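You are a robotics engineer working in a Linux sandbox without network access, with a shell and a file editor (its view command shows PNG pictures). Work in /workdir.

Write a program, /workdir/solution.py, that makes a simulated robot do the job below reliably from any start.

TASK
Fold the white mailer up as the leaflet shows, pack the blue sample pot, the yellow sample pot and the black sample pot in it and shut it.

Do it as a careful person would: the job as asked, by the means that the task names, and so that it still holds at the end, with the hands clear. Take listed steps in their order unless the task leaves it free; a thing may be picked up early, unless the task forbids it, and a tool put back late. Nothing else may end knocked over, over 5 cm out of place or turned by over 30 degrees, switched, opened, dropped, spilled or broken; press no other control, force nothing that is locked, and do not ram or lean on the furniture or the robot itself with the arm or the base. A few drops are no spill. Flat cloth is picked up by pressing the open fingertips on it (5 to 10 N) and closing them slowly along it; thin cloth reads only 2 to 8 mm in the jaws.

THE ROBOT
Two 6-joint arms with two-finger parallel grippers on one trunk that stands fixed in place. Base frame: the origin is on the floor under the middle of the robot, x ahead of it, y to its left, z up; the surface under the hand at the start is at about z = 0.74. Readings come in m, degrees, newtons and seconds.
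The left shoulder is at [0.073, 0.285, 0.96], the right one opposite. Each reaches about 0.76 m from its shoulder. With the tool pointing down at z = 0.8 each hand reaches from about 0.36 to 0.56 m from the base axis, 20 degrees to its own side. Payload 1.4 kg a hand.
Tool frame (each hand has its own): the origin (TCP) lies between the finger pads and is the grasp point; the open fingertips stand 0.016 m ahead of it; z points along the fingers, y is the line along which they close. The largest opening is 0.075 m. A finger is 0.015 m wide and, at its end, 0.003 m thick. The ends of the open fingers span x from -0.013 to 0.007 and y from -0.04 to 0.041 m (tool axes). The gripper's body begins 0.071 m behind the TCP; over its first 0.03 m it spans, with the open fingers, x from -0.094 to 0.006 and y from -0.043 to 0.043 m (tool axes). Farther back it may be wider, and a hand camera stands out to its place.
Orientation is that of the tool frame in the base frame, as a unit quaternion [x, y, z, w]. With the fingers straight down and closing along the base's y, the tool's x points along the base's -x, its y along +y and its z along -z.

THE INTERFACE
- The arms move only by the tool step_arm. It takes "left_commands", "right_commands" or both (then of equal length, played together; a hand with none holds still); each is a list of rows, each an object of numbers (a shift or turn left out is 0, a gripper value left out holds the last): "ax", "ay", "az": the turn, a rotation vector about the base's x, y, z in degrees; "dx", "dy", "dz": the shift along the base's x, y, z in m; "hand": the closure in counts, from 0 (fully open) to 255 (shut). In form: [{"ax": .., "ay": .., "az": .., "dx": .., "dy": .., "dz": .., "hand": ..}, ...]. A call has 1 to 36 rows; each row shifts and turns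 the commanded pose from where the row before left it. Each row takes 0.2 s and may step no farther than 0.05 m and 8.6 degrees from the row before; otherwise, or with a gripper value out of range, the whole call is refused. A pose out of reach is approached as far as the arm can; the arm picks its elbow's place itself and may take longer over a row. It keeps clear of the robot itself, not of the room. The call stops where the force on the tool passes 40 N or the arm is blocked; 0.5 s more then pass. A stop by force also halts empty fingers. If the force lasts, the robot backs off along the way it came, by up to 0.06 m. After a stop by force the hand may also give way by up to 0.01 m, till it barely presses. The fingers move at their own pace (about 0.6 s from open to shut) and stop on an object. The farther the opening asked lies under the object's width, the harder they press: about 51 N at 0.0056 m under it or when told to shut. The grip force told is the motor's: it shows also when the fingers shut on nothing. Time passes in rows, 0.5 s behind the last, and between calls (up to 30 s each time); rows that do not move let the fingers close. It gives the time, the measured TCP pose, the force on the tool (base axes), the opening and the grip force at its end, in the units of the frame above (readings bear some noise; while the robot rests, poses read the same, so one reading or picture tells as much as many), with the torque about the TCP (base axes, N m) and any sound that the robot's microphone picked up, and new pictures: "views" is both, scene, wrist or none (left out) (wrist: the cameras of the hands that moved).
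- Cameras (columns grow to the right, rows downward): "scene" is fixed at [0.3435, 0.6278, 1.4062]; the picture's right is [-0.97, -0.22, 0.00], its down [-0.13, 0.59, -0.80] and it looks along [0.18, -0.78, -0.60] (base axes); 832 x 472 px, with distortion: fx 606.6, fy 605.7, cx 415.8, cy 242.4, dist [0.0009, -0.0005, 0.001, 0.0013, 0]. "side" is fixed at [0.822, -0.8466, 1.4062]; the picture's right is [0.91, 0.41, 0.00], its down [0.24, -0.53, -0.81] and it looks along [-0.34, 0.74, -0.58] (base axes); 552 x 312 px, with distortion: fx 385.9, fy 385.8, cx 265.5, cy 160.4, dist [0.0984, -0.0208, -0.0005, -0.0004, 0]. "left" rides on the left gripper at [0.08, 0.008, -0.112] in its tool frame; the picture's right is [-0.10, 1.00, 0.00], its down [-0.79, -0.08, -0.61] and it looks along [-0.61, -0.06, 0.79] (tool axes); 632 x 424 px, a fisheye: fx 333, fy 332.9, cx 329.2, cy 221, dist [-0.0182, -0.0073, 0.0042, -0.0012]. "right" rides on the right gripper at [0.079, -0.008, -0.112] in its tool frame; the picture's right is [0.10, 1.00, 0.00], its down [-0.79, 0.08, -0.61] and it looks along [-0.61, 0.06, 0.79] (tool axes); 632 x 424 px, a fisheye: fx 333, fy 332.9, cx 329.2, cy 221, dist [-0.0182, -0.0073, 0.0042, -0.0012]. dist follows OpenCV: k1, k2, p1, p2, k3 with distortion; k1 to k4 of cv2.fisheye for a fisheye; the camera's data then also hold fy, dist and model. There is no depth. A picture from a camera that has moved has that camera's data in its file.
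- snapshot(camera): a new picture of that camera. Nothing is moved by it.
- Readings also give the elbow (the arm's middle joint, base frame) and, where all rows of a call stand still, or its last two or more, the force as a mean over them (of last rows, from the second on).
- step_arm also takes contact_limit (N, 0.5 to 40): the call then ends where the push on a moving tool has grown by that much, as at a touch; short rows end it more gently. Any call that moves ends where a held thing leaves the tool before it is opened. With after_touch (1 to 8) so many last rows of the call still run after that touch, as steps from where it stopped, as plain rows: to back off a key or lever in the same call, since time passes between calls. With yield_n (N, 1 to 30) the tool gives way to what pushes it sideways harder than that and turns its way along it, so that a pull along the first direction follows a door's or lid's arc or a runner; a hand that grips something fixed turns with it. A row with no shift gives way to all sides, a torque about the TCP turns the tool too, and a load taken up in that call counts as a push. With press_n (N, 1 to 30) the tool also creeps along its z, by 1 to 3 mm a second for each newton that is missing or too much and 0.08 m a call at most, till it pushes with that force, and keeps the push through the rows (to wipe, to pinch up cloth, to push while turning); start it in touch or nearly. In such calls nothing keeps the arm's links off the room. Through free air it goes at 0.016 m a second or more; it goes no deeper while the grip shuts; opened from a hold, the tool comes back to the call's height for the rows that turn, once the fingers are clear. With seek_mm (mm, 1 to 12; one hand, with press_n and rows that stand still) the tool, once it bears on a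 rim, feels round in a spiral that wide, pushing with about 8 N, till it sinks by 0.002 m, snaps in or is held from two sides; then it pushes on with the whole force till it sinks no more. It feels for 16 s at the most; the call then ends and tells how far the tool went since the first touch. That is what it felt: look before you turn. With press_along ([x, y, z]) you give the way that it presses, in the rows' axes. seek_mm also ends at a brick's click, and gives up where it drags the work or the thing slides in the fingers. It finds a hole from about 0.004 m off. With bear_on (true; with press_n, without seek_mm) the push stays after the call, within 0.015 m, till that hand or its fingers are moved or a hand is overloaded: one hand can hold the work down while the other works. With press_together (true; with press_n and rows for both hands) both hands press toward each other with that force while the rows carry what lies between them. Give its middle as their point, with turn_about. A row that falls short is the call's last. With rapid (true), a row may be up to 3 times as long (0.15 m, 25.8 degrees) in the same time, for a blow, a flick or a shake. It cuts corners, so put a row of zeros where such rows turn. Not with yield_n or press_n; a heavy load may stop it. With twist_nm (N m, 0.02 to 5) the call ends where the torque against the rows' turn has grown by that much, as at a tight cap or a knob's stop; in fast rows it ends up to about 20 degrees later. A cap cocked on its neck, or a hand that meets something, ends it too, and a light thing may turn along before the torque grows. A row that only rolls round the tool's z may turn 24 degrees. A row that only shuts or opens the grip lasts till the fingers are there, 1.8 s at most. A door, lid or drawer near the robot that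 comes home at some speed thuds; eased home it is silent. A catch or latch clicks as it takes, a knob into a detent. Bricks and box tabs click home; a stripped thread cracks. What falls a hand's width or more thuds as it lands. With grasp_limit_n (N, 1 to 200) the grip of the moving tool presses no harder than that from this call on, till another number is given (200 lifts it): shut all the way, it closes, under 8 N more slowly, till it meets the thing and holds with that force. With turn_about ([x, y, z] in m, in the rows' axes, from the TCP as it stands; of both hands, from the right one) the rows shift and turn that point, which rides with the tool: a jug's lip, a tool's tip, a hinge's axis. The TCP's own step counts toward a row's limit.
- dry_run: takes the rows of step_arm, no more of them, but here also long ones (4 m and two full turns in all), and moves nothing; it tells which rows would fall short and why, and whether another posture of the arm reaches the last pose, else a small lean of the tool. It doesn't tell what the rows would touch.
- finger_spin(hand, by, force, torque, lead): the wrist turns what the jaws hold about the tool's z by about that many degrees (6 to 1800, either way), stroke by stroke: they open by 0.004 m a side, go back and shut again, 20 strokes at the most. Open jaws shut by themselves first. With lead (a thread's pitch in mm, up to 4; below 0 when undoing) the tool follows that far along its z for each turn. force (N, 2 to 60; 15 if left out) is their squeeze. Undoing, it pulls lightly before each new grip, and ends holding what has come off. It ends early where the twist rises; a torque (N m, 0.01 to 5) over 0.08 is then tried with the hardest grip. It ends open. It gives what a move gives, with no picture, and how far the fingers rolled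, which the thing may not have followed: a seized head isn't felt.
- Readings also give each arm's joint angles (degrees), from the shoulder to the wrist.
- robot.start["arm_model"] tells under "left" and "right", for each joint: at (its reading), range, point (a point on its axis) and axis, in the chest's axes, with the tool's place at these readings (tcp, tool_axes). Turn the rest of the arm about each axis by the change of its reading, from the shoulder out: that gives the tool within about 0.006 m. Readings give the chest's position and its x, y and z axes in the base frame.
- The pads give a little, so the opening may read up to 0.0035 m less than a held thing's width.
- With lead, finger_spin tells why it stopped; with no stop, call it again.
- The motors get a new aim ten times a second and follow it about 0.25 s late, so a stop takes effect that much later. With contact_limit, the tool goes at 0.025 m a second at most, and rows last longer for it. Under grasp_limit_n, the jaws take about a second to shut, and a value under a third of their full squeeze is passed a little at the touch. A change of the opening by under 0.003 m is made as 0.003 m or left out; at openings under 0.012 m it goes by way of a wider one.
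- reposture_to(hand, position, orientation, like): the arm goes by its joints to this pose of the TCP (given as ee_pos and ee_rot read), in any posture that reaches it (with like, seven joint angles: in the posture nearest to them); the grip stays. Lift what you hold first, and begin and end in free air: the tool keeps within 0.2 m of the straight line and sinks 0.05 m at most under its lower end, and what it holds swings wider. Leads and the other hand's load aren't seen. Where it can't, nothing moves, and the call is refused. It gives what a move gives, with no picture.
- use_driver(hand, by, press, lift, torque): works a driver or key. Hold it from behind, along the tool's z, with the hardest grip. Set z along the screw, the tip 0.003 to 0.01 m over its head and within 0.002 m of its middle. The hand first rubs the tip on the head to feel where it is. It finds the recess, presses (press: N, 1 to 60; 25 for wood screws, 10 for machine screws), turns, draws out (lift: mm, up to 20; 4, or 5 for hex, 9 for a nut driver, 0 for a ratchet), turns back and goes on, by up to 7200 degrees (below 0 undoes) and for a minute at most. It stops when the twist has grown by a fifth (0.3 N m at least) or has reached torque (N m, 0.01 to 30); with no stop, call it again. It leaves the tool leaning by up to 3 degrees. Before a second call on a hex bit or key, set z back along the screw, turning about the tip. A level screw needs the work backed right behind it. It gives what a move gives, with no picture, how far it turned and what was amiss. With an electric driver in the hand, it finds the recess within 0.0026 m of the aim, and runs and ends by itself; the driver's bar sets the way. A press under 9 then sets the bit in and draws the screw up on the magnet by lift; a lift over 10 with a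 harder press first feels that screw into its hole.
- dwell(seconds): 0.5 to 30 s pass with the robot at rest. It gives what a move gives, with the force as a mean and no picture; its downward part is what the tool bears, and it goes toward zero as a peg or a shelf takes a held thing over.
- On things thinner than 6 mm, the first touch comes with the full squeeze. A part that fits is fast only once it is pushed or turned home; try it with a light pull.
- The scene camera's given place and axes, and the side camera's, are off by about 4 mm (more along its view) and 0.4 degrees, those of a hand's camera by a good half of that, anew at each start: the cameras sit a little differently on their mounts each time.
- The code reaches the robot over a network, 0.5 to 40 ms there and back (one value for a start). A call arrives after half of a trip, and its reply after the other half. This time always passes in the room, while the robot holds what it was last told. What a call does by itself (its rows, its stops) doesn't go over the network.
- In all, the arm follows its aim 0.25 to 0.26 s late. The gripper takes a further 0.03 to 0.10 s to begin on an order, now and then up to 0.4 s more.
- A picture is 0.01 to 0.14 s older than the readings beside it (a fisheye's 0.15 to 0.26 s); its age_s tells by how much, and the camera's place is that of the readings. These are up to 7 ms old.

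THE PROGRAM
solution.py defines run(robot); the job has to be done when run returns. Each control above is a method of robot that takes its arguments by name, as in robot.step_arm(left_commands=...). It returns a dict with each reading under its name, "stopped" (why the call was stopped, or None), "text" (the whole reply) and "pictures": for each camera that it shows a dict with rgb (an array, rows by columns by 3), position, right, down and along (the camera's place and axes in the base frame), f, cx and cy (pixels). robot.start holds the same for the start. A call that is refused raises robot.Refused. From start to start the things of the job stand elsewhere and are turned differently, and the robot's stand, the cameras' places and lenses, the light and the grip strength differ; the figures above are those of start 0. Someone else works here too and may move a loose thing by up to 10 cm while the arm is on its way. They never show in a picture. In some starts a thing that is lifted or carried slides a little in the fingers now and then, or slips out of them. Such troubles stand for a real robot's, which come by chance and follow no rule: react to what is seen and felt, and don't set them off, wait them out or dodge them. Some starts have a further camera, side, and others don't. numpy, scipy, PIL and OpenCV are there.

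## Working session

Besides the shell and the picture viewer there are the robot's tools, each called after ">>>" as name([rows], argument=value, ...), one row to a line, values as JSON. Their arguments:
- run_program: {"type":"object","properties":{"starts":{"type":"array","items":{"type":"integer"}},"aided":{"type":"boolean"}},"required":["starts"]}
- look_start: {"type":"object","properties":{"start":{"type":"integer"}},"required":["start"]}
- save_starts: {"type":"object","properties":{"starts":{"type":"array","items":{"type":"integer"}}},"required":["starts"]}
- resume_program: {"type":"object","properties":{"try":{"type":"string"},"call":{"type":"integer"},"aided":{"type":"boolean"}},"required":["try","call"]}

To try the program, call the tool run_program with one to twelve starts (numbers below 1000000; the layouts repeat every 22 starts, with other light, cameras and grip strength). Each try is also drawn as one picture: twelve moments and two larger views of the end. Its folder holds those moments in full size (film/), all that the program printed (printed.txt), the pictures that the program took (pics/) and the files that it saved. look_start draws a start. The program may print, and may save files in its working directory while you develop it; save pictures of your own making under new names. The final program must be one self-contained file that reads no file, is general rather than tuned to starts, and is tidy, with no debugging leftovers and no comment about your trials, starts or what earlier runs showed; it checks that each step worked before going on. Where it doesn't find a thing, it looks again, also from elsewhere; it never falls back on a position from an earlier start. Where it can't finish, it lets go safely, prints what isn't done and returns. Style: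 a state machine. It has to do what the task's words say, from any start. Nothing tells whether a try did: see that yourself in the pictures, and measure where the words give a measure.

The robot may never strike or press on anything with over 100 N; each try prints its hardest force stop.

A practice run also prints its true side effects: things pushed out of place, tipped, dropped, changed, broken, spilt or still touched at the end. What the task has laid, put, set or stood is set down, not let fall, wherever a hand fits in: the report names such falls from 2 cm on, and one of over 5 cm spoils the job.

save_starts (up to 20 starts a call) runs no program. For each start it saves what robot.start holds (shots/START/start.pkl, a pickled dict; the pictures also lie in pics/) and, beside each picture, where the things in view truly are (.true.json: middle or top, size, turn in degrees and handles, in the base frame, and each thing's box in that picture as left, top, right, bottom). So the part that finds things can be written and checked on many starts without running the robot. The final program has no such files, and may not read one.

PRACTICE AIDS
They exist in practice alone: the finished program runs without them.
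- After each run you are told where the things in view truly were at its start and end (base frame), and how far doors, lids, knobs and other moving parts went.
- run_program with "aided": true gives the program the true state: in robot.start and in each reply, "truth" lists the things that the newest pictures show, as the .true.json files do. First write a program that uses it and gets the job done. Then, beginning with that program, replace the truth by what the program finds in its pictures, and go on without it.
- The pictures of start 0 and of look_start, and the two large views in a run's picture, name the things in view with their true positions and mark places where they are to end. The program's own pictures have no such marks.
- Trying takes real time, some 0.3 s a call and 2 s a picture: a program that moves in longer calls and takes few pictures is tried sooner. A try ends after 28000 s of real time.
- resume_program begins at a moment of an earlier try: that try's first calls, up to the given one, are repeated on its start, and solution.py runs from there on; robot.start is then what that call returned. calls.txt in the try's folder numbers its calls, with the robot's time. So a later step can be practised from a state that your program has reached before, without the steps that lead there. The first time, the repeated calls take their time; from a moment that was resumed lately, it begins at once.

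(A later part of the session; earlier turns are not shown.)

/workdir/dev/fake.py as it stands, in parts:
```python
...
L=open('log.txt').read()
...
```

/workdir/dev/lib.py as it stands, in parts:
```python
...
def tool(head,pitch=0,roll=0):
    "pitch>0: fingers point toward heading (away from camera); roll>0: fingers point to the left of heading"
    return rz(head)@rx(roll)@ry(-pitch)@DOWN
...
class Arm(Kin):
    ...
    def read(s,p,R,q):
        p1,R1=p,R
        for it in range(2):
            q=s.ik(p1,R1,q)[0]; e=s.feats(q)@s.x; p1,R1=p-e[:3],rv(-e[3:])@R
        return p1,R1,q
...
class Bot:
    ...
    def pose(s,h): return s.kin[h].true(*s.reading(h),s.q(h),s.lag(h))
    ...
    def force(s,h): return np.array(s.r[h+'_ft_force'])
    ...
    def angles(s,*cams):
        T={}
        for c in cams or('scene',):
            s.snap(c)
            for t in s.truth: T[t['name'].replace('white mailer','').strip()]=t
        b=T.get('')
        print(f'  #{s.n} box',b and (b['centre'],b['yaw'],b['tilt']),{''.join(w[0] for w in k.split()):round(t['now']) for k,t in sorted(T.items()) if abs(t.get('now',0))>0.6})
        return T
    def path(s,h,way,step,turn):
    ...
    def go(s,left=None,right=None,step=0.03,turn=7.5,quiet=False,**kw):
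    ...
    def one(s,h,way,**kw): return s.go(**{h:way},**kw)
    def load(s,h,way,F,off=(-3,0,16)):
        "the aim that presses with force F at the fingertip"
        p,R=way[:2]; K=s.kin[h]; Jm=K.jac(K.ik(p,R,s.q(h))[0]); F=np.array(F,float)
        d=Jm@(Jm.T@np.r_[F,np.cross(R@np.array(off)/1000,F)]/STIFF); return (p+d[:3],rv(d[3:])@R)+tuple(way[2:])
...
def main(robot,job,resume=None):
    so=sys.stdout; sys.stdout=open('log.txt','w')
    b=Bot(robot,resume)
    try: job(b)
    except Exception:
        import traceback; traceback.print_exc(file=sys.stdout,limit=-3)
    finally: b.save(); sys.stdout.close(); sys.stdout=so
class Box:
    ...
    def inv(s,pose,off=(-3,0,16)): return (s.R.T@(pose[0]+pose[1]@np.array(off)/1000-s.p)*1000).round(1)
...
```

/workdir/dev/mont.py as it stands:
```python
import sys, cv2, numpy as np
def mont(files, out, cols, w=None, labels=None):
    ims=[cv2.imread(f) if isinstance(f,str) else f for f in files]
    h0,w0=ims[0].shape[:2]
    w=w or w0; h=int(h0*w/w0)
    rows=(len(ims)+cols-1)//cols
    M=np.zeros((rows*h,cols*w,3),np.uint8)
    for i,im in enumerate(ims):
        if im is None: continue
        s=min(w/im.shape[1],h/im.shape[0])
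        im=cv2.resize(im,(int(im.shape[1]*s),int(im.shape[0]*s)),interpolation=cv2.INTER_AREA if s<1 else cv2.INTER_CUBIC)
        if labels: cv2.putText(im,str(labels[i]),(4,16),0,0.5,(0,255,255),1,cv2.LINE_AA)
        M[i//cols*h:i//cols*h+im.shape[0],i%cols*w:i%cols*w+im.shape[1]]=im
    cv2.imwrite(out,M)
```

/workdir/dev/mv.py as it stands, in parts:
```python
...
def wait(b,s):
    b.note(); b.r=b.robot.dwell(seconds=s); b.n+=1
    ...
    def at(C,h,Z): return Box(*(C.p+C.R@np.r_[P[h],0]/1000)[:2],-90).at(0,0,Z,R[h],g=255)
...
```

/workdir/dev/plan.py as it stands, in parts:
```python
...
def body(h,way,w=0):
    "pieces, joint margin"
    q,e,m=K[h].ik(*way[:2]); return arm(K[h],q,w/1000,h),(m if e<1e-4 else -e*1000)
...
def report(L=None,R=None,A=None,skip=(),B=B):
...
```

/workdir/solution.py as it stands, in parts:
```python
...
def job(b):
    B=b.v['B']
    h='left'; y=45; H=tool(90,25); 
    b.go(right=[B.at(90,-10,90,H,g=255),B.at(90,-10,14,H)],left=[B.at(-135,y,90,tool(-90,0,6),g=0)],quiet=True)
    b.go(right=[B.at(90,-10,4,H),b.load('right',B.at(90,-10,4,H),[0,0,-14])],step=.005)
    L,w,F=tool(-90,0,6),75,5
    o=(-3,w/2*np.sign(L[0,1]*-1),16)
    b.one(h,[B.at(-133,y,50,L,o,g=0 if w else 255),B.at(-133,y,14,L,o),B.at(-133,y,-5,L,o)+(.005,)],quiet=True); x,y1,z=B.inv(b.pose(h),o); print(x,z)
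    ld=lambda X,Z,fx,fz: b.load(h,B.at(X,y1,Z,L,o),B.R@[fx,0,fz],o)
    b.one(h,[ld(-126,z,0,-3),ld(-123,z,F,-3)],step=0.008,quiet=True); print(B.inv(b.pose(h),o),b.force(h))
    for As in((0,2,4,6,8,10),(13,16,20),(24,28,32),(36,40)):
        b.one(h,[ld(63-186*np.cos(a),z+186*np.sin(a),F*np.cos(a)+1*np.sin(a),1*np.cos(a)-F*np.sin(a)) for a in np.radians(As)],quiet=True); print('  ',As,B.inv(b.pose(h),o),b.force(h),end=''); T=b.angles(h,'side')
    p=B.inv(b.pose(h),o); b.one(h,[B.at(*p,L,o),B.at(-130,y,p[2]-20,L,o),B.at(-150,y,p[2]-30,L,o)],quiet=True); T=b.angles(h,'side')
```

>>> resume_program(try="027_start4", call=83, aided=true)

```text
start 4: the program ran to its end; ended at 127 s after 8 calls; force stops 0; side effects: sample box front is still touched; sample box back is still touched; picture: runs/032_start4/film.png
truly, at the start (base frame, m): white mailer middle [0.427, -0.021, 0.741], turned -105.0 degrees; blue sample pot middle [0.575, 0.373, 0.752], turned 164.0 degrees; white mailer inside top [0.431, -0.022, 0.743], turned -105.0 degrees; yellow sample pot middle [0.455, -0.353, 0.752], turned 140.0 degrees; black sample pot middle [0.515, -0.263, 0.752], turned 137.0 degrees; white mailer right inner wall middle [0.377, -0.209, 0.741], turned to 0.0 degrees (shut 90.0, open 0.0); white mailer right wall top middle [0.386, -0.176, 0.741], turned to 0.0 degrees (shut 90.0, open 0.0); white mailer left front ear middle [0.369, 0.116, 0.741], turned to -0.0 degrees (shut 90.0, open 0.0); white mailer right outer wall middle [0.395, -0.142, 0.741], turned to 0.0 degrees (shut 90.0, open 0.0); white mailer right front ear middle [0.308, -0.111, 0.741], turned to -0.0 degrees (shut 90.0, open 0.0); white mailer front wall middle [0.338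, 0.003, 0.741], turned to 0.0 degrees (shut 90.0, open 0.0); white mailer right back ear middle [0.486, -0.158, 0.741], turned to 0.0 degrees (shut 90.0, open 0.0); white mailer left outer wall middle [0.459, 0.1, 0.741], turned to 0.0 degrees (shut 90.0, open 0.0); white mailer left wall top middle [0.468, 0.133, 0.741], turned to 0.0 degrees (shut 90.0, open 0.0); white mailer left inner wall middle [0.477, 0.166, 0.741], turned to 0.0 degrees (shut 90.0, open 0.0); white mailer back wall middle [0.517, -0.045, 0.741], turned to -0.0 degrees (shut 90.0, open 0.0)
truly, at the end (base frame, m): white mailer middle [0.435, -0.001, 0.757], turned -94.0 degrees; blue sample pot middle [0.575, 0.373, 0.752], turned 164.0 degrees; white mailer inside top [0.439, -0.001, 0.757], turned -94.0 degrees; yellow sample pot middle [0.455, -0.353, 0.752], turned 140.0 degrees; black sample pot middle [0.515, -0.263, 0.752], turned 137.0 degrees; white mailer back wall middle [0.526, -0.007, 0.742], turned to 14.0 degrees (shut 90.0, open 0.0); white mailer front wall middle [0.346, 0.006, 0.782], turned to 5.1 degrees (shut 90.0, open 0.0); white mailer left front ear middle [0.356, 0.123, 0.782], turned to 0.0 degrees (shut 90.0, open 0.0); white mailer right back ear middle [0.516, -0.124, 0.742], turned to 0.1 degrees (shut 90.0, open 0.0); white mailer lid middle [0.617, -0.014, 0.741], turned to 0.2 degrees (shut 90.0, open 0.0); white mailer right lid wing middle [0.61, -0.119, 0.742], turned to 0.1 degrees (shut 90.0, open 0.0); white mailer left outer wall middle [0.444, 0.124, 0.757], turned to 0.5 degrees (shut 90.0, open 0.0); white mailer right outer wall middle [0.426, -0.125, 0.757], turned to 0.9 degrees (shut 90.0, open 0.0); white mailer left back ear middle [0.533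, 0.11, 0.742], turned to 0.0 degrees (shut 90.0, open 0.0); white mailer left wall top middle [0.447, 0.159, 0.757], turned to 0.1 degrees (shut 90.0, open 0.0); white mailer right wall top middle [0.424, -0.16, 0.758], turned to 0.2 degrees (shut 90.0, open 0.0)
truly, parts that move: white mailer right inner wall turns from 90 (shut) to 0 (open) degrees: 0 at the start, 0 to 0 on the way, -0 at the end; white mailer right wall top turns from 90 (shut) to 0 (open) degrees: 0 at the start, 0 to 0.2 on the way, 0.2 at the end; white mailer left front ear turns from 90 (shut) to 0 (open) degrees: -0 at the start, -0 to -0 on the way, 0 at the end; white mailer right outer wall turns from 90 (shut) to 0 (open) degrees: 0 at the start, 0 to 0.9 on the way, 0.9 at the end; white mailer right front ear turns from 90 (shut) to 0 (open) degrees: -0 at the start, -0 to -0 on the way, 0 at the end; white mailer front wall turns from 90 (shut) to 0 (open) degrees: 0 at the start, 0 to 5.1 on the way, 5.1 at the end; white mailer right back ear turns from 90 (shut) to 0 (open) degrees: 0 at the start, 0 to 0.1 on the way, 0.1 at the end; white mailer left outer wall turns from 90 (shut) to 0 (open) degrees: 0 at the start, 0 to 0.5 on the way, 0.5 at the end
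```

```bash
cd /workdir; python3 dev/v.py -k side -z .25
```

```text
/workdir/runs/032_start4
#85 r (89 -11 2) e=(36 28 66) F=(-1 -1 17) w=0.0
-132.7 -0.5
[-121.6   39.3   -0.8] [-7.2  2.1  2.2]
   (0, 2, 4, 6, 8, 10) [-119.7   39.8   25.8] [-3.  -0.2 -1.8]  #90 box ([0.433, -0.001, 0.749], -94.0, 7) {'bw': 7, 'fw': 2, 'row': 1}
#91 l (-77 40 54) e=(-31 6 -19) F=(-4 0 -1) w=75.1 left hand out of reach, approached as far as the arm can: row 3 (row 3: the arm would meet the other arm; short by 0.004 m and 0.0 degrees)
['left hand out of reach, approached as far as the arm can: row 3 (row 3: the arm would meet the other arm; short by 0.004 m and 0.0 degrees)']
Traceback (most recent call last):
  File "solution.py", line 16, in job
    b.one(h,[ld(63-186*np.cos(a),z+186*np.sin(a),F*np.cos(a)+1*np.sin(a),1*np.cos(a)-F*np.sin(a)) for a in np.radians(As)],quiet=True); print('  ',As,B.inv(b.pose(h),o),b.force(h),end=''); T=b.angles(h,'side')
    ~~~~~^^^^^^^^^^^^^^^^^^^^^^^^^^^^^^^^^^^^^^^^^^^^^^^^^^^^^^^^^^^^^^^^^^^^^^^^^^^^^^^^^^^^^^^^^^^^^^^^^^^^^^^^^^^^^^^^^^^^^^^^^^^^^
  File "/workdir/dev/lib.py", line 151, in one
    def one(s,h,way,**kw): return s.go(**{h:way},**kw)
                                  ~~~~^^^^^^^^^^^^^^^^
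  File "/workdir/dev/lib.py", line 147, in go
    if 'out of reach' in s.r['text']: print(extra); raise Halt('reach')
                                                    ^^^^^^^^^^^^^^^^^^^
lib.Halt: reach
```

```bash
cd /workdir; python3 - <<'E'
s=open('solution.py').read()
s=s.replace("y=45; H=tool(90,25)","y=70; H=tool(90,25,0)").replace("B.at(90,-10,","B.at(90,-60,").replace("[0,0,-14]","[0,0,-11]")
s=s.replace("(24,28,32),(36,40))","(24,28,32),(36,40),(45,50))")
open('solution.py','w').write(s)
E
python3 dev/fake.py 4
```

```text
calls 105 ok
```

>>> resume_program(try="027_start4", call=83, aided=true)

```text
start 4: the program ran to its end; ended at 132 s after 22 calls; force stops 0; side effects: sample box back is still touched; picture: runs/033_start4/film.png
truly, at the start (base frame, m): white mailer middle [0.427, -0.021, 0.741], turned -105.0 degrees; blue sample pot middle [0.575, 0.373, 0.752], turned 164.0 degrees; white mailer inside top [0.431, -0.022, 0.743], turned -105.0 degrees; yellow sample pot middle [0.455, -0.353, 0.752], turned 140.0 degrees; black sample pot middle [0.515, -0.263, 0.752], turned 137.0 degrees; white mailer right inner wall middle [0.377, -0.209, 0.741], turned to 0.0 degrees (shut 90.0, open 0.0); white mailer right wall top middle [0.386, -0.176, 0.741], turned to 0.0 degrees (shut 90.0, open 0.0); white mailer left front ear middle [0.369, 0.116, 0.741], turned to -0.0 degrees (shut 90.0, open 0.0); white mailer right outer wall middle [0.395, -0.142, 0.741], turned to 0.0 degrees (shut 90.0, open 0.0); white mailer right front ear middle [0.308, -0.111, 0.741], turned to -0.0 degrees (shut 90.0, open 0.0); white mailer front wall middle [0.338, 0.003, 0.741], turned to 0.0 degrees (shut 90.0, open 0.0);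 white mailer right back ear middle [0.486, -0.158, 0.741], turned to 0.0 degrees (shut 90.0, open 0.0); white mailer left outer wall middle [0.459, 0.1, 0.741], turned to 0.0 degrees (shut 90.0, open 0.0); white mailer left wall top middle [0.468, 0.133, 0.741], turned to 0.0 degrees (shut 90.0, open 0.0); white mailer left inner wall middle [0.477, 0.166, 0.741], turned to 0.0 degrees (shut 90.0, open 0.0); white mailer back wall middle [0.517, -0.045, 0.741], turned to -0.0 degrees (shut 90.0, open 0.0)
truly, at the end (base frame, m): white mailer middle [0.436, 0.002, 0.742], turned -96.0 degrees; blue sample pot middle [0.575, 0.373, 0.752], turned 164.0 degrees; white mailer inside top [0.44, 0.001, 0.743], turned -96.0 degrees; yellow sample pot middle [0.455, -0.353, 0.752], turned 140.0 degrees; black sample pot middle [0.515, -0.263, 0.752], turned 137.0 degrees; white mailer right back ear middle [0.516, -0.124, 0.742], turned to 0.1 degrees (shut 90.0, open 0.0); white mailer back wall middle [0.529, -0.008, 0.741], turned to 0.1 degrees (shut 90.0, open 0.0); white mailer right lid wing middle [0.61, -0.122, 0.742], turned to 0.2 degrees (shut 90.0, open 0.0); white mailer right outer wall middle [0.424, -0.123, 0.742], turned to 0.1 degrees (shut 90.0, open 0.0); white mailer lid middle [0.62, -0.017, 0.742], turned to 0.1 degrees (shut 90.0, open 0.0); white mailer right wall top middle [0.42, -0.157, 0.742], turned to 0.2 degrees (shut 90.0, open 0.0); white mailer left front ear middle [0.357, 0.128, 0.742], turned to -0.1 degrees (shut 90.0, open 0.0); white mailer front wall middle [0.344, 0.011, 0.742], turned to -0.1 degrees (shut 90.0, open 0.0); white mailer right inner wall middle [0.417, -0.191, 0.742], turned to -0.0 degrees (shut 90.0, open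 0.0); white mailer left outer wall middle [0.449, 0.126, 0.742], turned to 0.1 degrees (shut 90.0, open 0.0); white mailer right front ear middle [0.333, -0.106, 0.742], turned to -0.1 degrees (shut 90.0, open 0.0)
truly, parts that move: white mailer right inner wall turns from 90 (shut) to 0 (open) degrees: 0 at the start, 0 to 0 on the way, -0 at the end; white mailer right wall top turns from 90 (shut) to 0 (open) degrees: 0 at the start, 0 to 0.2 on the way, 0.2 at the end; white mailer left front ear turns from 90 (shut) to 0 (open) degrees: -0 at the start, -0.1 to -0 on the way, -0.1 at the end; white mailer right outer wall turns from 90 (shut) to 0 (open) degrees: 0 at the start, 0 to 0.9 on the way, 0.1 at the end; white mailer right front ear turns from 90 (shut) to 0 (open) degrees: -0 at the start, -0.1 to -0 on the way, -0.1 at the end; white mailer front wall turns from 90 (shut) to 0 (open) degrees: 0 at the start, -0.1 to 2.3 on the way, -0.1 at the end; white mailer right back ear turns from 90 (shut) to 0 (open) degrees: 0 at the start, 0 to 0.1 on the way, 0.1 at the end; white mailer left outer wall turns from 90 (shut) to 0 (open) degrees: 0 at the start, 0 to 0.1 on the way, 0.1 at the end
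```

```bash
cd /workdir; python3 dev/v.py -k side -z .25
```

```text
/workdir/runs/033_start4
#85 r (88 -58 3) e=(27 22 48) F=(-1 -1 13) w=0.0
-131.6 -0.3
[-121.4   65.3   -0.3] [-0.9 -1.9 -0.2]
   (0, 2, 4, 6, 8, 10) [-114.9   70.5   26.8] [-3.3  1.5 -3.7]  #90 box ([0.436, 0.001, 0.75], -96.0, 8) {'bw': 8, 'fw': 2, 'row': 1}
   (13, 16, 20) [-93.9  61.6  60.5] [-3.2  1.6  0.5]  #93 box ([0.436, 0.002, 0.742], -96.0, 0) {}
   (24, 28, 32) [-67.6  54.3  95.7] [-4.1  3.2 -1.8]  #96 box ([0.436, 0.002, 0.742], -96.0, 0) {}
   (36, 40) [-51.5  58.1 117.6] [-1.3  1.8 -1.7]  #99 box ([0.436, 0.002, 0.742], -96.0, 0) {}
   (45, 50) [-32.   60.9 137.6] [-7.   5.  -1.4]  #102 box ([0.436, 0.002, 0.742], -96.0, 0) {}
  #105 box ([0.436, 0.002, 0.742], -96.0, 0) {}
```

```bash
cd /workdir; cat > solution.py <<'E'
import sys; sys.path.insert(0,'/workdir/dev')
from lib import *
from mv import *
def run(robot): main(robot,job,resume=('027_start4',83))
def job(b):
    B=b.v['B']
    h='left'; y=45; L=lambda r:tool(-90,0,r)
    o=(-3,37.5*np.sign(L(0)[0,1]),16); oa=(-3,-o[1],16)
    at=lambda Z,r,g=None:B.at(-55,y,Z,L(r),o,g)
    b.go(right=[([.33,-.3,.9],tool(0))],left=[at(70,3,0),at(14,3)],quiet=True)
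    b.one(h,[at(3,3),b.load(h,at(3,3),[0,0,-15],o)],step=.005,quiet=True); print(B.inv(b.pose(h),o),B.inv(b.pose(h),oa),b.force(h))
    b.one(h,[(None,None,255)]*2,grasp_limit_n=6); w=b.r[h+'_gripper_width']*1000; print(b.r[h+'_finger_force'])
    o=(-3,w/2*np.sign(o[1]),16); oa=(-3,-o[1],16); print(B.inv(b.pose(h),o),B.inv(b.pose(h),oa),b.force(h)); x=B.inv(b.pose(h),o)[0]
    for r in(-3,-8,-15,-25,-35):
        b.one(h,[b.load(h,B.at(x,y,3,L(r),o),[0,0,-15],o)],turn=3,quiet=True);  print(r,B.inv(b.pose(h),o),B.inv(b.pose(h),oa),b.force(h),b.r[h+'_gripper_width'],end=''); b.angles(h)
    b.one(h,[(None,None,0)]*2); b.one(h,[b.pose(h),B.at(x,y,70,L(-35),o)]); b.angles(h,'side')
E
python3 dev/fake.py 4
```

```text
calls 100 okREACH 98 left (np.float64(-46.71216894961694), 4, array([ 39.,  60.,  54.,  88.,  69., -59.]), array([0.3182, 0.0569, 0.8493]))
```

>>> resume_program(try="027_start4", call=83, aided=true)

```text
start 4: the program ran to its end; ended at 133 s after 15 calls; force stops 1, the hardest at 40 N; side effects: sample box front is still touched; picture: runs/034_start4/film.png
truly, at the start (base frame, m): white mailer middle [0.427, -0.021, 0.741], turned -105.0 degrees; blue sample pot middle [0.575, 0.373, 0.752], turned 164.0 degrees; white mailer inside top [0.431, -0.022, 0.743], turned -105.0 degrees; yellow sample pot middle [0.455, -0.353, 0.752], turned 140.0 degrees; black sample pot middle [0.515, -0.263, 0.752], turned 137.0 degrees; white mailer right inner wall middle [0.377, -0.209, 0.741], turned to 0.0 degrees (shut 90.0, open 0.0); white mailer right wall top middle [0.386, -0.176, 0.741], turned to 0.0 degrees (shut 90.0, open 0.0); white mailer left front ear middle [0.369, 0.116, 0.741], turned to -0.0 degrees (shut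 90.0, open 0.0); white mailer right outer wall middle [0.395, -0.142, 0.741], turned to 0.0 degrees (shut 90.0, open 0.0); white mailer right front ear middle [0.308, -0.111, 0.741], turned to -0.0 degrees (shut 90.0, open 0.0); white mailer front wall middle [0.338, 0.003, 0.741], turned to 0.0 degrees (shut 90.0, open 0.0); white mailer right back ear middle [0.486, -0.158, 0.741], turned to 0.0 degrees (shut 90.0, open 0.0); white mailer left outer wall middle [0.459, 0.1, 0.741], turned to 0.0 degrees (shut 90.0, open 0.0); white mailer left wall top middle [0.468, 0.133, 0.741], turned to 0.0 degrees (shut 90.0, open 0.0); white mailer left inner wall middle [0.477, 0.166, 0.741], turned to 0.0 degrees (shut 90.0, open 0.0); white mailer back wall middle [0.517, -0.045, 0.741], turned to -0.0 degrees (shut 90.0, open 0.0)
truly, at the end (base frame, m): white mailer middle [0.436, -0.002, 0.742], turned -93.0 degrees; blue sample pot middle [0.575, 0.373, 0.752], turned 164.0 degrees; white mailer inside top [0.44, -0.003, 0.743], turned -93.0 degrees; yellow sample pot middle [0.455, -0.353, 0.752], turned 140.0 degrees; black sample pot middle [0.515, -0.263, 0.752], turned 137.0 degrees; white mailer front wall middle [0.344, 0.002, 0.745], turned to 7.4 degrees (shut 90.0, open 0.0); white mailer left front ear middle [0.351, 0.12, 0.745], turned to 0.0 degrees (shut 90.0, open 0.0); white mailer left outer wall middle [0.443, 0.122, 0.742], turned to 0.0 degrees (shut 90.0, open 0.0); white mailer left wall top middle [0.444, 0.157, 0.742], turned to 0.1 degrees (shut 90.0, open 0.0); white mailer right front ear middle [0.339, -0.115, 0.745], turned to 0.0 degrees (shut 90.0, open 0.0); white mailer left inner wall middle [0.446, 0.191, 0.742], turned to -0.0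 degrees (shut 90.0, open 0.0); white mailer back wall middle [0.529, -0.007, 0.742], turned to -0.3 degrees (shut 90.0, open 0.0); white mailer left back ear middle [0.534, 0.11, 0.742], turned to 0.0 degrees (shut 90.0, open 0.0); white mailer right outer wall middle [0.43, -0.127, 0.742], turned to 0.2 degrees (shut 90.0, open 0.0); white mailer right inner wall middle [0.426, -0.196, 0.742], turned to -0.0 degrees (shut 90.0, open 0.0); white mailer right wall top middle [0.428, -0.162, 0.742], turned to 0.2 degrees (shut 90.0, open 0.0)
truly, parts that move: white mailer right inner wall turns from 90 (shut) to 0 (open) degrees: 0 at the start, 0 to 0 on the way, -0 at the end; white mailer right wall top turns from 90 (shut) to 0 (open) degrees: 0 at the start, 0 to 0.2 on the way, 0.2 at the end; white mailer left front ear turns from 90 (shut) to 0 (open) degrees: -0 at the start, -0 to -0 on the way, 0 at the end; white mailer right outer wall turns from 90 (shut) to 0 (open) degrees: 0 at the start, 0 to 0.2 on the way, 0.2 at the end; white mailer right front ear turns from 90 (shut) to 0 (open) degrees: -0 at the start, -0 to -0 on the way, 0 at the end; white mailer front wall turns from 90 (shut) to 0 (open) degrees: 0 at the start, 0 to 28.5 on the way, 7.4 at the end; white mailer right back ear turns from 90 (shut) to 0 (open) degrees: 0 at the start, 0 to 0 on the way, 0 at the end; white mailer left outer wall turns from 90 (shut) to 0 (open) degrees: 0 at the start, 0 to 0.1 on the way, 0 at the end
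```

```bash
cd /workdir; python3 dev/v.py -k left
```

```text
/workdir/runs/034_start4
[-58.1  43.    0.5] [-133.1   43.1   -1.8] [ 0.7 -1.2 18. ]
#86 l (-94 44 -0) e=(34 -15 35) F=(1 0 17) w=67.0
6.3
[-60.   43.4   0.6] [-127.    43.7   -1.7] [ 0.6  0.2 17.1]
-3 [-60.2  43.5   0.9] [-127.1   43.8    4.2] [-2.5  1.1 13.1] 0.0666  #88 box ([0.43, -0.001, 0.741], -94.0, 0) {'fw': 5}
-8 [-59.9  43.1   0.8] [-126.3   43.4    9.8] [-2.7  1.3 13.4] 0.0666  #90 box ([0.43, -0.001, 0.741], -94.0, 0) {'fw': 10}
-15 [-59.6  42.5   0.8] [-124.5   42.7   17.5] [-3.2  1.2 12.8] 0.064  #92 box ([0.43, -0.001, 0.741], -94.0, 0) {'fw': 18}
-25 [-58.9  42.2   0.6] [-119.8   42.2   28.4] [-4.2  2.6 14.4] 0.0636  #94 box ([0.43, -0.001, 0.741], -94.0, 0) {'fw': 28}
#95 l (-94 48 22) e=(0 0 0) F=(-1 -1 0) w=62.5 stopped in row 4 (left hand): the force on the tool passed its limit at 40 N (the readings are from after the stop); the commanded pose is now the measured one
-35 [-66.   49.    4.2] [-122.7   47.3   40. ] [-0.6 -0.5  0.3] 0.0625  #96 box ([0.432, -0.001, 0.741], -93.0, 0) {'fw': 11}
#97 l (-95 46 24) e=(-1 -1 2) F=(-3 2 3) w=74.7
#98 l (-96 46 24) e=(-9 0 -64) F=(-3 2 4) w=74.7 left hand out of reach, approached as far as the arm can: row 2 (row 2: joint 4 at its end (1 is at the shoulder); short by 0.021 m and 1.0 degrees)
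['left hand out of reach, approached as far as the arm can: row 2 (row 2: joint 4 at its end (1 is at the shoulder); short by 0.021 m and 1.0 degrees)']
Traceback (most recent call last):
  File "solution.py", line 16, in job
    b.one(h,[(None,None,0)]*2); b.one(h,[b.pose(h),B.at(x,y,70,L(-35),o)]); b.angles(h,'side')
                                ~~~~~^^^^^^^^^^^^^^^^^^^^^^^^^^^^^^^^^^^^^
  File "/workdir/dev/lib.py", line 151, in one
    def one(s,h,way,**kw): return s.go(**{h:way},**kw)
                                  ~~~~^^^^^^^^^^^^^^^^
  File "/workdir/dev/lib.py", line 147, in go
    if 'out of reach' in s.r['text']: print(extra); raise Halt('reach')
                                                    ^^^^^^^^^^^^^^^^^^^
lib.Halt: reach
```

```bash
cd /workdir; cat > solution.py <<'E'
import sys; sys.path.insert(0,'/workdir/dev')
from lib import *
from mv import *
def run(robot): main(robot,job,resume=('034_start4',94))
def job(b):
    B=b.v['B']
    h='left'; y=45; L=lambda r:tool(-90,0,r)
    b.one(h,[(None,None,0)]*2,grasp_limit_n=200); b.one(h,[b.pose(h),B.at(-100,y,50,L(-10)),B.at(-130,60,70,tool(-90,25,20),g=255)]); b.angles(h)
    H=tool(90,30,-10)
    b.go(right=[B.at(30,-35,90,H,g=255),B.at(30,-35,14,H)],left=[B.at(-140,60,30,tool(-90,25,40))],quiet=True)
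    b.go(right=[B.at(30,-35,4,H),b.load('right',B.at(30,-35,4,H),[0,0,-10])],left=[B.at(-138,60,2,tool(-90,25,40))],step=.005)
    b.one(h,[B.at(-112,60,2,tool(-90,25,40))],step=.008); b.angles(h)
    def arc(a,d=4,r=50):
        t=np.radians(a); return B.at(-61.5-r*np.cos(t)-d*np.sin(t),60,1.5+r*np.sin(t)-d*np.cos(t),tool(-90,25,np.interp(a,[45,90,150],[40,30,10])))
    a0=10
    for a,t in((60,0),(90,0),(90,20),(120,0),(150,0),(180,0),(180,20)):
        b.one(h,[arc(x) for x in np.arange(a0,a+1,10)]); b.angles(h)
        if t: wait(b,t); print(b.force(h)); b.angles(h)
        a0=a//30*10-10; b.one(h,[arc(x) for x in np.arange(a,a0-1,-10)],quiet=True); print('rest',end=''); b.angles(h)
    wait(b,20); b.angles(h)
E
python3 dev/fake.py 4
```

```text
calls 135 ok
```

>>> resume_program(try="034_start4", call=94, aided=true)

```text
start 4: the program ran to its end; ended at 242 s after 41 calls; force stops 2, the hardest at 46 N; side effects: none; picture: runs/035_start4/film.png
truly, at the start (base frame, m): white mailer middle [0.427, -0.021, 0.741], turned -105.0 degrees; blue sample pot middle [0.575, 0.373, 0.752], turned 164.0 degrees; white mailer inside top [0.431, -0.022, 0.743], turned -105.0 degrees; yellow sample pot middle [0.455, -0.353, 0.752], turned 140.0 degrees; black sample pot middle [0.515, -0.263, 0.752], turned 137.0 degrees; white mailer right inner wall middle [0.377, -0.209, 0.741], turned to 0.0 degrees (shut 90.0, open 0.0); white mailer right wall top middle [0.386, -0.176, 0.741], turned to 0.0 degrees (shut 90.0, open 0.0); white mailer left front ear middle [0.369, 0.116, 0.741], turned to -0.0 degrees (shut 90.0, open 0.0); white mailer right outer wall middle [0.395, -0.142, 0.741], turned to 0.0 degrees (shut 90.0, open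 0.0); white mailer right front ear middle [0.308, -0.111, 0.741], turned to -0.0 degrees (shut 90.0, open 0.0); white mailer front wall middle [0.338, 0.003, 0.741], turned to 0.0 degrees (shut 90.0, open 0.0); white mailer right back ear middle [0.486, -0.158, 0.741], turned to 0.0 degrees (shut 90.0, open 0.0); white mailer left outer wall middle [0.459, 0.1, 0.741], turned to 0.0 degrees (shut 90.0, open 0.0); white mailer left wall top middle [0.468, 0.133, 0.741], turned to 0.0 degrees (shut 90.0, open 0.0); white mailer left inner wall middle [0.477, 0.166, 0.741], turned to 0.0 degrees (shut 90.0, open 0.0); white mailer back wall middle [0.517, -0.045, 0.741], turned to -0.0 degrees (shut 90.0, open 0.0)
truly, at the end (base frame, m): white mailer middle [0.447, 0.0, 0.742], turned -98.0 degrees; blue sample pot middle [0.575, 0.373, 0.752], turned 164.0 degrees; white mailer inside top [0.451, -0.001, 0.743], turned -98.0 degrees; yellow sample pot middle [0.455, -0.353, 0.752], turned 140.0 degrees; black sample pot middle [0.515, -0.263, 0.752], turned 137.0 degrees; white mailer left front ear middle [0.374, 0.129, 0.746], turned to 0.0 degrees (shut 90.0, open 0.0); white mailer front wall middle [0.355, 0.013, 0.747], turned to 9.2 degrees (shut 90.0, open 0.0); white mailer back wall middle [0.539, -0.014, 0.741], turned to -0.0 degrees (shut 90.0, open 0.0); white mailer right outer wall middle [0.428, -0.124, 0.742], turned to 0.0 degrees (shut 90.0, open 0.0); white mailer right back ear middle [0.52, -0.13, 0.742], turned to 0.1 degrees (shut 90.0, open 0.0); white mailer right wall top middle [0.423, -0.159, 0.742], turned to 0.2 degrees (shut 90.0, open 0.0); white mailer right front ear middle [0.339, -0.103, 0.746], turned to 0.0 degrees (shut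 90.0, open 0.0); white mailer left outer wall middle [0.465, 0.123, 0.742], turned to -0.0 degrees (shut 90.0, open 0.0); white mailer right inner wall middle [0.418, -0.193, 0.742], turned to -0.0 degrees (shut 90.0, open 0.0); white mailer left wall top middle [0.47, 0.158, 0.742], turned to 0.1 degrees (shut 90.0, open 0.0); white mailer lid middle [0.629, -0.027, 0.742], turned to 0.1 degrees (shut 90.0, open 0.0)
truly, parts that move: white mailer right inner wall turns from 90 (shut) to 0 (open) degrees: 0 at the start, 0 to 0 on the way, -0 at the end; white mailer right wall top turns from 90 (shut) to 0 (open) degrees: 0 at the start, 0 to 0.2 on the way, 0.2 at the end; white mailer left front ear turns from 90 (shut) to 0 (open) degrees: -0 at the start, -0 to -0 on the way, 0 at the end; white mailer right outer wall turns from 90 (shut) to 0 (open) degrees: 0 at the start, 0 to 0.2 on the way, 0 at the end; white mailer right front ear turns from 90 (shut) to 0 (open) degrees: -0 at the start, -0 to -0 on the way, 0 at the end; white mailer front wall turns from 90 (shut) to 0 (open) degrees: 0 at the start, 0 to 28.5 on the way, 9.2 at the end; white mailer right back ear turns from 90 (shut) to 0 (open) degrees: 0 at the start, 0 to 0.1 on the way, 0.1 at the end; white mailer left outer wall turns from 90 (shut) to 0 (open) degrees: 0 at the start, 0 to 0.1 on the way, -0 at the end
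```

```bash
cd /workdir; python3 dev/v.py -k left
```

```text
/workdir/runs/035_start4
#95 l (-93 42 17) e=(-4 1 45) F=(-3 0 15) w=74.0
#96 l (-128 59 68) e=(2 -1 -2) F=(3 -2 -0) w=0.0
  #97 box ([0.43, -0.001, 0.742], -94.0, 0) {'fw': 8}
#99 l (-138 59 5) e=(1 -1 3) F=(-5 1 9) w=0.0 r (30 -35 5) e=(35 27 47) F=(-2 -2 15) w=0.0
#100 l (-134 58 9) e=(0 0 0) F=(-1 -1 1) w=10.0 stopped in row 4 (left hand): the force on the tool passed its limit at 46 N (the readings are from after the stop); the commanded pose is now the measured one
  #101 box ([0.431, 0.0, 0.741], -94.0, 0) {'fw': 8}
#102 l (-134 60 6) e=(0 0 0) F=(-1 -1 1) w=0.0 stopped in row 3 (left hand): the force on the tool passed its limit at 40 N (the readings are from after the stop); the commanded pose is now the measured one
  #103 box ([0.431, 0.0, 0.741], -94.0, 0) {'fw': 8}
rest  #105 box ([0.446, 0.0, 0.742], -98.0, 0) {'fw': 10}
#106 l (-65 61 52) e=(0 1 -0) F=(-1 0 -1) w=0.0
  #107 box ([0.446, 0.0, 0.742], -98.0, 0) {'fw': 10}
rest  #109 box ([0.446, 0.0, 0.742], -98.0, 0) {'fw': 10}
#110 l (-64 60 50) e=(1 0 -2) F=(-1 1 -0) w=0.0
  #111 box ([0.446, 0.0, 0.742], -98.0, 0) {'fw': 10}
[-0.1  0.3  0. ]
  #113 box ([0.446, 0.0, 0.742], -98.0, 0) {'fw': 10}
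rest  #115 box ([0.446, 0.0, 0.742], -98.0, 0) {'fw': 9}
#116 l (-40 61 46) e=(0 1 -1) F=(-3 1 0) w=0.0
  #117 box ([0.446, 0.0, 0.742], -98.0, 0) {'fw': 9}
rest  #119 box ([0.446, 0.0, 0.742], -98.0, 0) {'fw': 9}
#120 l (-19 61 30) e=(1 1 1) F=(-2 1 0) w=0.0
  #121 box ([0.446, 0.0, 0.742], -98.0, 0) {'fw': 9}
rest  #123 box ([0.446, 0.0, 0.742], -98.0, 0) {'fw': 9}
#124 l (-14 61 7) e=(-2 1 1) F=(-1 0 2) w=0.0
  #125 box ([0.447, 0.0, 0.741], -98.0, 0) {'fw': 9}
rest  #127 box ([0.447, 0.0, 0.742], -98.0, 0) {'fw': 9}
#128 l (-13 60 7) e=(-1 1 1) F=(-1 1 1) w=0.0
  #129 box ([0.447, 0.0, 0.741], -98.0, 0) {'fw': 9}
[-1.   0.2  0.8]
  #131 box ([0.447, 0.0, 0.741], -98.0, 0) {'fw': 9}
rest  #133 box ([0.447, 0.0, 0.742], -98.0, 0) {'fw': 9}
  #135 box ([0.447, 0.0, 0.742], -98.0, 0) {'fw': 9}
```

```bash
cd /workdir; cat > solution.py <<'E'
import sys; sys.path.insert(0,'/workdir/dev')
from lib import *
from mv import *
def run(robot): main(robot,job,resume=('034_start4',94))
def job(b):
    B=b.v['B']
    h='right'; y=-60; U=tool(90,10,-40)
    b.one(h,[B.at(-150,y,80,U,g=255),B.at(-145,y,10,U),B.at(-105,y,10,U)+(.015,)])
    L=lambda r:tool(-90,0,r); H=tool(-90,30,10)
    b.one('left',[(None,None,0)]*2,grasp_limit_n=200); b.one('left',[b.pose('left'),B.at(-95,45,60,L(-10)),B.at(30,35,60,H,g=255),B.at(30,35,14,H)]); b.angles(h)
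    b.one('left',[B.at(30,35,4,H),b.load('left',B.at(30,35,4,H),[0,0,-10])],step=.005)
    def arc(a,d=4,r=50):
        t=np.radians(a); return B.at(-61.5-r*np.cos(t)-d*np.sin(t),y,1.5+r*np.sin(t)-d*np.cos(t),tool(90,np.interp(a,[45,90],[10,25]),-np.interp(a,[45,90,150],[40,30,10])))
    a0=20
    for a,t in((60,0),(90,0),(90,20),(120,0),(150,0),(180,0),(180,20)):
        b.one(h,[arc(x) for x in np.arange(a0,a+1,10)]); b.angles(h)
        if t: wait(b,t); print(b.force(h)); b.angles(h)
        a0=a//30*10-5; b.one(h,[arc(x) for x in np.arange(a,a0-1,-5)[1::2]],quiet=True); print('rest',end=''); b.angles(h)
    wait(b,20); b.angles(h)
E
python3 dev/fake.py 4
```

```text
calls 133 ok
```

>>> resume_program(try="034_start4", call=94, aided=true)

```text
start 4: the program ran to its end; ended at 133 s after 1 calls; force stops 0; side effects: sample box is still touched; sample box front is still touched; picture: runs/036_start4/film.png
truly, at the start (base frame, m): white mailer middle [0.427, -0.021, 0.741], turned -105.0 degrees; blue sample pot middle [0.575, 0.373, 0.752], turned 164.0 degrees; white mailer inside top [0.431, -0.022, 0.743], turned -105.0 degrees; yellow sample pot middle [0.455, -0.353, 0.752], turned 140.0 degrees; black sample pot middle [0.515, -0.263, 0.752], turned 137.0 degrees; white mailer right inner wall middle [0.377, -0.209, 0.741], turned to 0.0 degrees (shut 90.0, open 0.0); white mailer right wall top middle [0.386, -0.176, 0.741], turned to 0.0 degrees (shut 90.0, open 0.0); white mailer left front ear middle [0.369, 0.116, 0.741], turned to -0.0 degrees (shut 90.0, open 0.0); white mailer right outer wall middle [0.395, -0.142, 0.741], turned to 0.0 degrees (shut 90.0, open 0.0); white mailer right front ear middle [0.308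, -0.111, 0.741], turned to -0.0 degrees (shut 90.0, open 0.0); white mailer front wall middle [0.338, 0.003, 0.741], turned to 0.0 degrees (shut 90.0, open 0.0); white mailer right back ear middle [0.486, -0.158, 0.741], turned to 0.0 degrees (shut 90.0, open 0.0); white mailer left outer wall middle [0.459, 0.1, 0.741], turned to 0.0 degrees (shut 90.0, open 0.0); white mailer left wall top middle [0.468, 0.133, 0.741], turned to 0.0 degrees (shut 90.0, open 0.0); white mailer left inner wall middle [0.477, 0.166, 0.741], turned to 0.0 degrees (shut 90.0, open 0.0); white mailer back wall middle [0.517, -0.045, 0.741], turned to -0.0 degrees (shut 90.0, open 0.0)
truly, at the end (base frame, m): white mailer middle [0.43, -0.001, 0.741], turned -94.0 degrees; blue sample pot middle [0.575, 0.373, 0.752], turned 164.0 degrees; white mailer inside top [0.434, -0.001, 0.743], turned -94.0 degrees; yellow sample pot middle [0.455, -0.353, 0.752], turned 140.0 degrees; black sample pot middle [0.515, -0.263, 0.752], turned 137.0 degrees; white mailer front wall middle [0.341, 0.005, 0.756], turned to 28.5 degrees (shut 90.0, open 0.0); white mailer left front ear middle [0.349, 0.122, 0.756], turned to 0.0 degrees (shut 90.0, open 0.0); white mailer right front ear middle [0.335, -0.113, 0.756], turned to 0.0 degrees (shut 90.0, open 0.0); white mailer left outer wall middle [0.438, 0.124, 0.742], turned to 0.1 degrees (shut 90.0, open 0.0); white mailer left wall top middle [0.44, 0.159, 0.742], turned to 0.1 degrees (shut 90.0, open 0.0); white mailer left inner wall middle [0.442, 0.193, 0.742], turned to -0.0 degrees (shut 90.0, open 0.0); white mailer right outer wall middle [0.422, -0.126, 0.742], turned to 0.1 degrees (shut 90.0, open 0.0); white mailer back wall middle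 [0.523, -0.007, 0.742], turned to -0.0 degrees (shut 90.0, open 0.0); white mailer left back ear middle [0.529, 0.11, 0.742], turned to 0.0 degrees (shut 90.0, open 0.0); white mailer right wall top middle [0.42, -0.161, 0.742], turned to 0.2 degrees (shut 90.0, open 0.0); white mailer right inner wall middle [0.418, -0.195, 0.742], turned to -0.0 degrees (shut 90.0, open 0.0)
truly, parts that move: white mailer right inner wall turns from 90 (shut) to 0 (open) degrees: 0 at the start, 0 to 0 on the way, -0 at the end; white mailer right wall top turns from 90 (shut) to 0 (open) degrees: 0 at the start, 0 to 0.2 on the way, 0.2 at the end; white mailer left front ear turns from 90 (shut) to 0 (open) degrees: -0 at the start, -0 to -0 on the way, 0 at the end; white mailer right outer wall turns from 90 (shut) to 0 (open) degrees: 0 at the start, 0 to 0.2 on the way, 0.1 at the end; white mailer right front ear turns from 90 (shut) to 0 (open) degrees: -0 at the start, -0 to -0 on the way, 0 at the end; white mailer front wall turns from 90 (shut) to 0 (open) degrees: 0 at the start, 0 to 28.5 on the way, 28.5 at the end; white mailer right back ear turns from 90 (shut) to 0 (open) degrees: 0 at the start, 0 to 0 on the way, 0 at the end; white mailer left outer wall turns from 90 (shut) to 0 (open) degrees: 0 at the start, 0 to 0.1 on the way, 0.1 at the end
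```

```bash
cd /workdir; python3 dev/v.py -k right
```

```text
/workdir/runs/036_start4
#95 r (-148 -58 27) e=(-45 3 17) F=(-1 0 2) w=0.0 right hand out of reach, approached as far as the arm can: row 16 (row 16: the arm would meet the robot's body; short by 0.017 m and 0.0 degrees)
["right hand out of reach, approached as far as the arm can: row 16 (row 16: the arm would meet the robot's body; short by 0.017 m and 0.0 degrees)"]
Traceback (most recent call last):
  File "solution.py", line 8, in job
    b.one(h,[B.at(-150,y,80,U,g=255),B.at(-145,y,10,U),B.at(-105,y,10,U)+(.015,)])
    ~~~~~^^^^^^^^^^^^^^^^^^^^^^^^^^^^^^^^^^^^^^^^^^^^^^^^^^^^^^^^^^^^^^^^^^^^^^^^^
  File "/workdir/dev/lib.py", line 151, in one
    def one(s,h,way,**kw): return s.go(**{h:way},**kw)
                                  ~~~~^^^^^^^^^^^^^^^^
  File "/workdir/dev/lib.py", line 147, in go
    if 'out of reach' in s.r['text']: print(extra); raise Halt('reach')
                                                    ^^^^^^^^^^^^^^^^^^^
lib.Halt: reach
```

```bash
cd /workdir/dev; python3 -c "
from plan import *
B=Box(.432,-.001,-94)
U=tool(90,10,-40)
for X,Z in((-150,80),(-148,27),(-145,10),(-105,10)):
  w=B.at(X,-60,Z,U); S,m=body('right',w,0); print(report(None,(w,0),B=B), [ (i,(p[p[:,0].argmin()]).round(3)) for i,p in enumerate(S) if p[:,0].min()<.2 and i<15])
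U=tool(-90,25,40)
for X,Z in((-140,30),(-138,2)):
  w=B.at(X,60,Z,U); S,m=body('left',w,0); print(report((w,0),B=B), [ (i,(p[p[:,0].argmin()]).round(3)) for i,p in enumerate(S) if p[:,0].min()<.2 and i<15])
"; tail -5 ../runs/036_start4/calls.txt | cut -c1-300; cat dry.py
```

```text
r: j38 body21 tab116 [(8, array([0.167, 0.027, 0.892])), (9, array([ 0.115, -0.038,  0.97 ])), (10, array([ 0.182, -0.057,  0.926])), (11, array([ 0.18 , -0.159,  0.922])), (12, array([0.138, 0.003, 0.985])), (13, array([ 0.103, -0.081,  1.034])), (14, array([ 0.124, -0.062,  1.024]))]
r: j35 body0 tab63 [(8, array([0.169, 0.027, 0.839])), (9, array([ 0.117, -0.038,  0.917])), (10, array([ 0.184, -0.057,  0.873])), (11, array([ 0.182, -0.159,  0.869])), (12, array([0.14 , 0.003, 0.932])), (13, array([ 0.104, -0.081,  0.981])), (14, array([ 0.126, -0.062,  0.971]))]
r: j35 body0 tab46 [(8, array([0.172, 0.027, 0.822])), (9, array([ 0.12 , -0.038,  0.9  ])), (10, array([ 0.187, -0.057,  0.856])), (11, array([ 0.185, -0.159,  0.852])), (12, array([0.143, 0.003, 0.915])), (13, array([ 0.107, -0.081,  0.963])), (14, array([ 0.128, -0.062,  0.954]))]
r: j38 body30 tab46 [(9, array([ 0.16 , -0.041,  0.9  ])), (12, array([0.188, 0.004, 0.913])), (13, array([ 0.139, -0.081,  0.961])), (14, array([ 0.163, -0.065,  0.949]))]
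l: j14 body10 tab59 [(8, array([0.169, 0.044, 0.852])), (9, array([0.14 , 0.122, 0.922])), (12, array([0.166, 0.094, 0.949])), (13, array([0.105, 0.168, 0.97 ])), (14, array([0.131, 0.149, 0.956]))]
l: j15 body12 tab31 [(8, array([0.171, 0.044, 0.824])), (9, array([0.142, 0.121, 0.894])), (12, array([0.168, 0.094, 0.921])), (13, array([0.106, 0.167, 0.942])), (14, array([0.133, 0.149, 0.928]))]
91 128.2 s step_arm
92 128.2 s snapshot
93 129.4 s step_arm
94 129.5 s snapshot
95 133.3 s step_arm
import sys,re,glob; sys.path.insert(0,'/workdir/dev')
from shape import *
out,K=pickle.load(open(glob.glob('/workdir/runs/016*/dry.pkl')[0],'rb'))
print(out[0][2][:600])
res=[]
for L,R,t in out:
    m=[(int(a),w) for a,w in re.findall(r'row (\d+): the arm would meet (the other arm|the robot.s body)',t)]
    if not m: continue
    i,w=min(m); i-=1
    if i==0: continue
    ql,el,_=K['left'].ik(*L[i][:2]); qr,er,_=K['right'].ik(*R[i][:2])
    if el+er>1e-3: continue
    A,B=arm(K['left'],ql,.075,'left'),arm(K['right'],qr,.075,'right')
    if 'other' in w: d=dist(A,B,.2); res.append((round(d[0]*1000),d[1],d[2]))
    else:
        V=np.vstack(B[:15]); k=np.argsort(V[:,0])[0]; d=dist(B[:15],[boxv((-.1,.13),(-.35,.35),(.84,.9))],.2); print('body',V[k].round(3),round(d[0]*1000),d[1],end=' | ')
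print(sorted(res))
```

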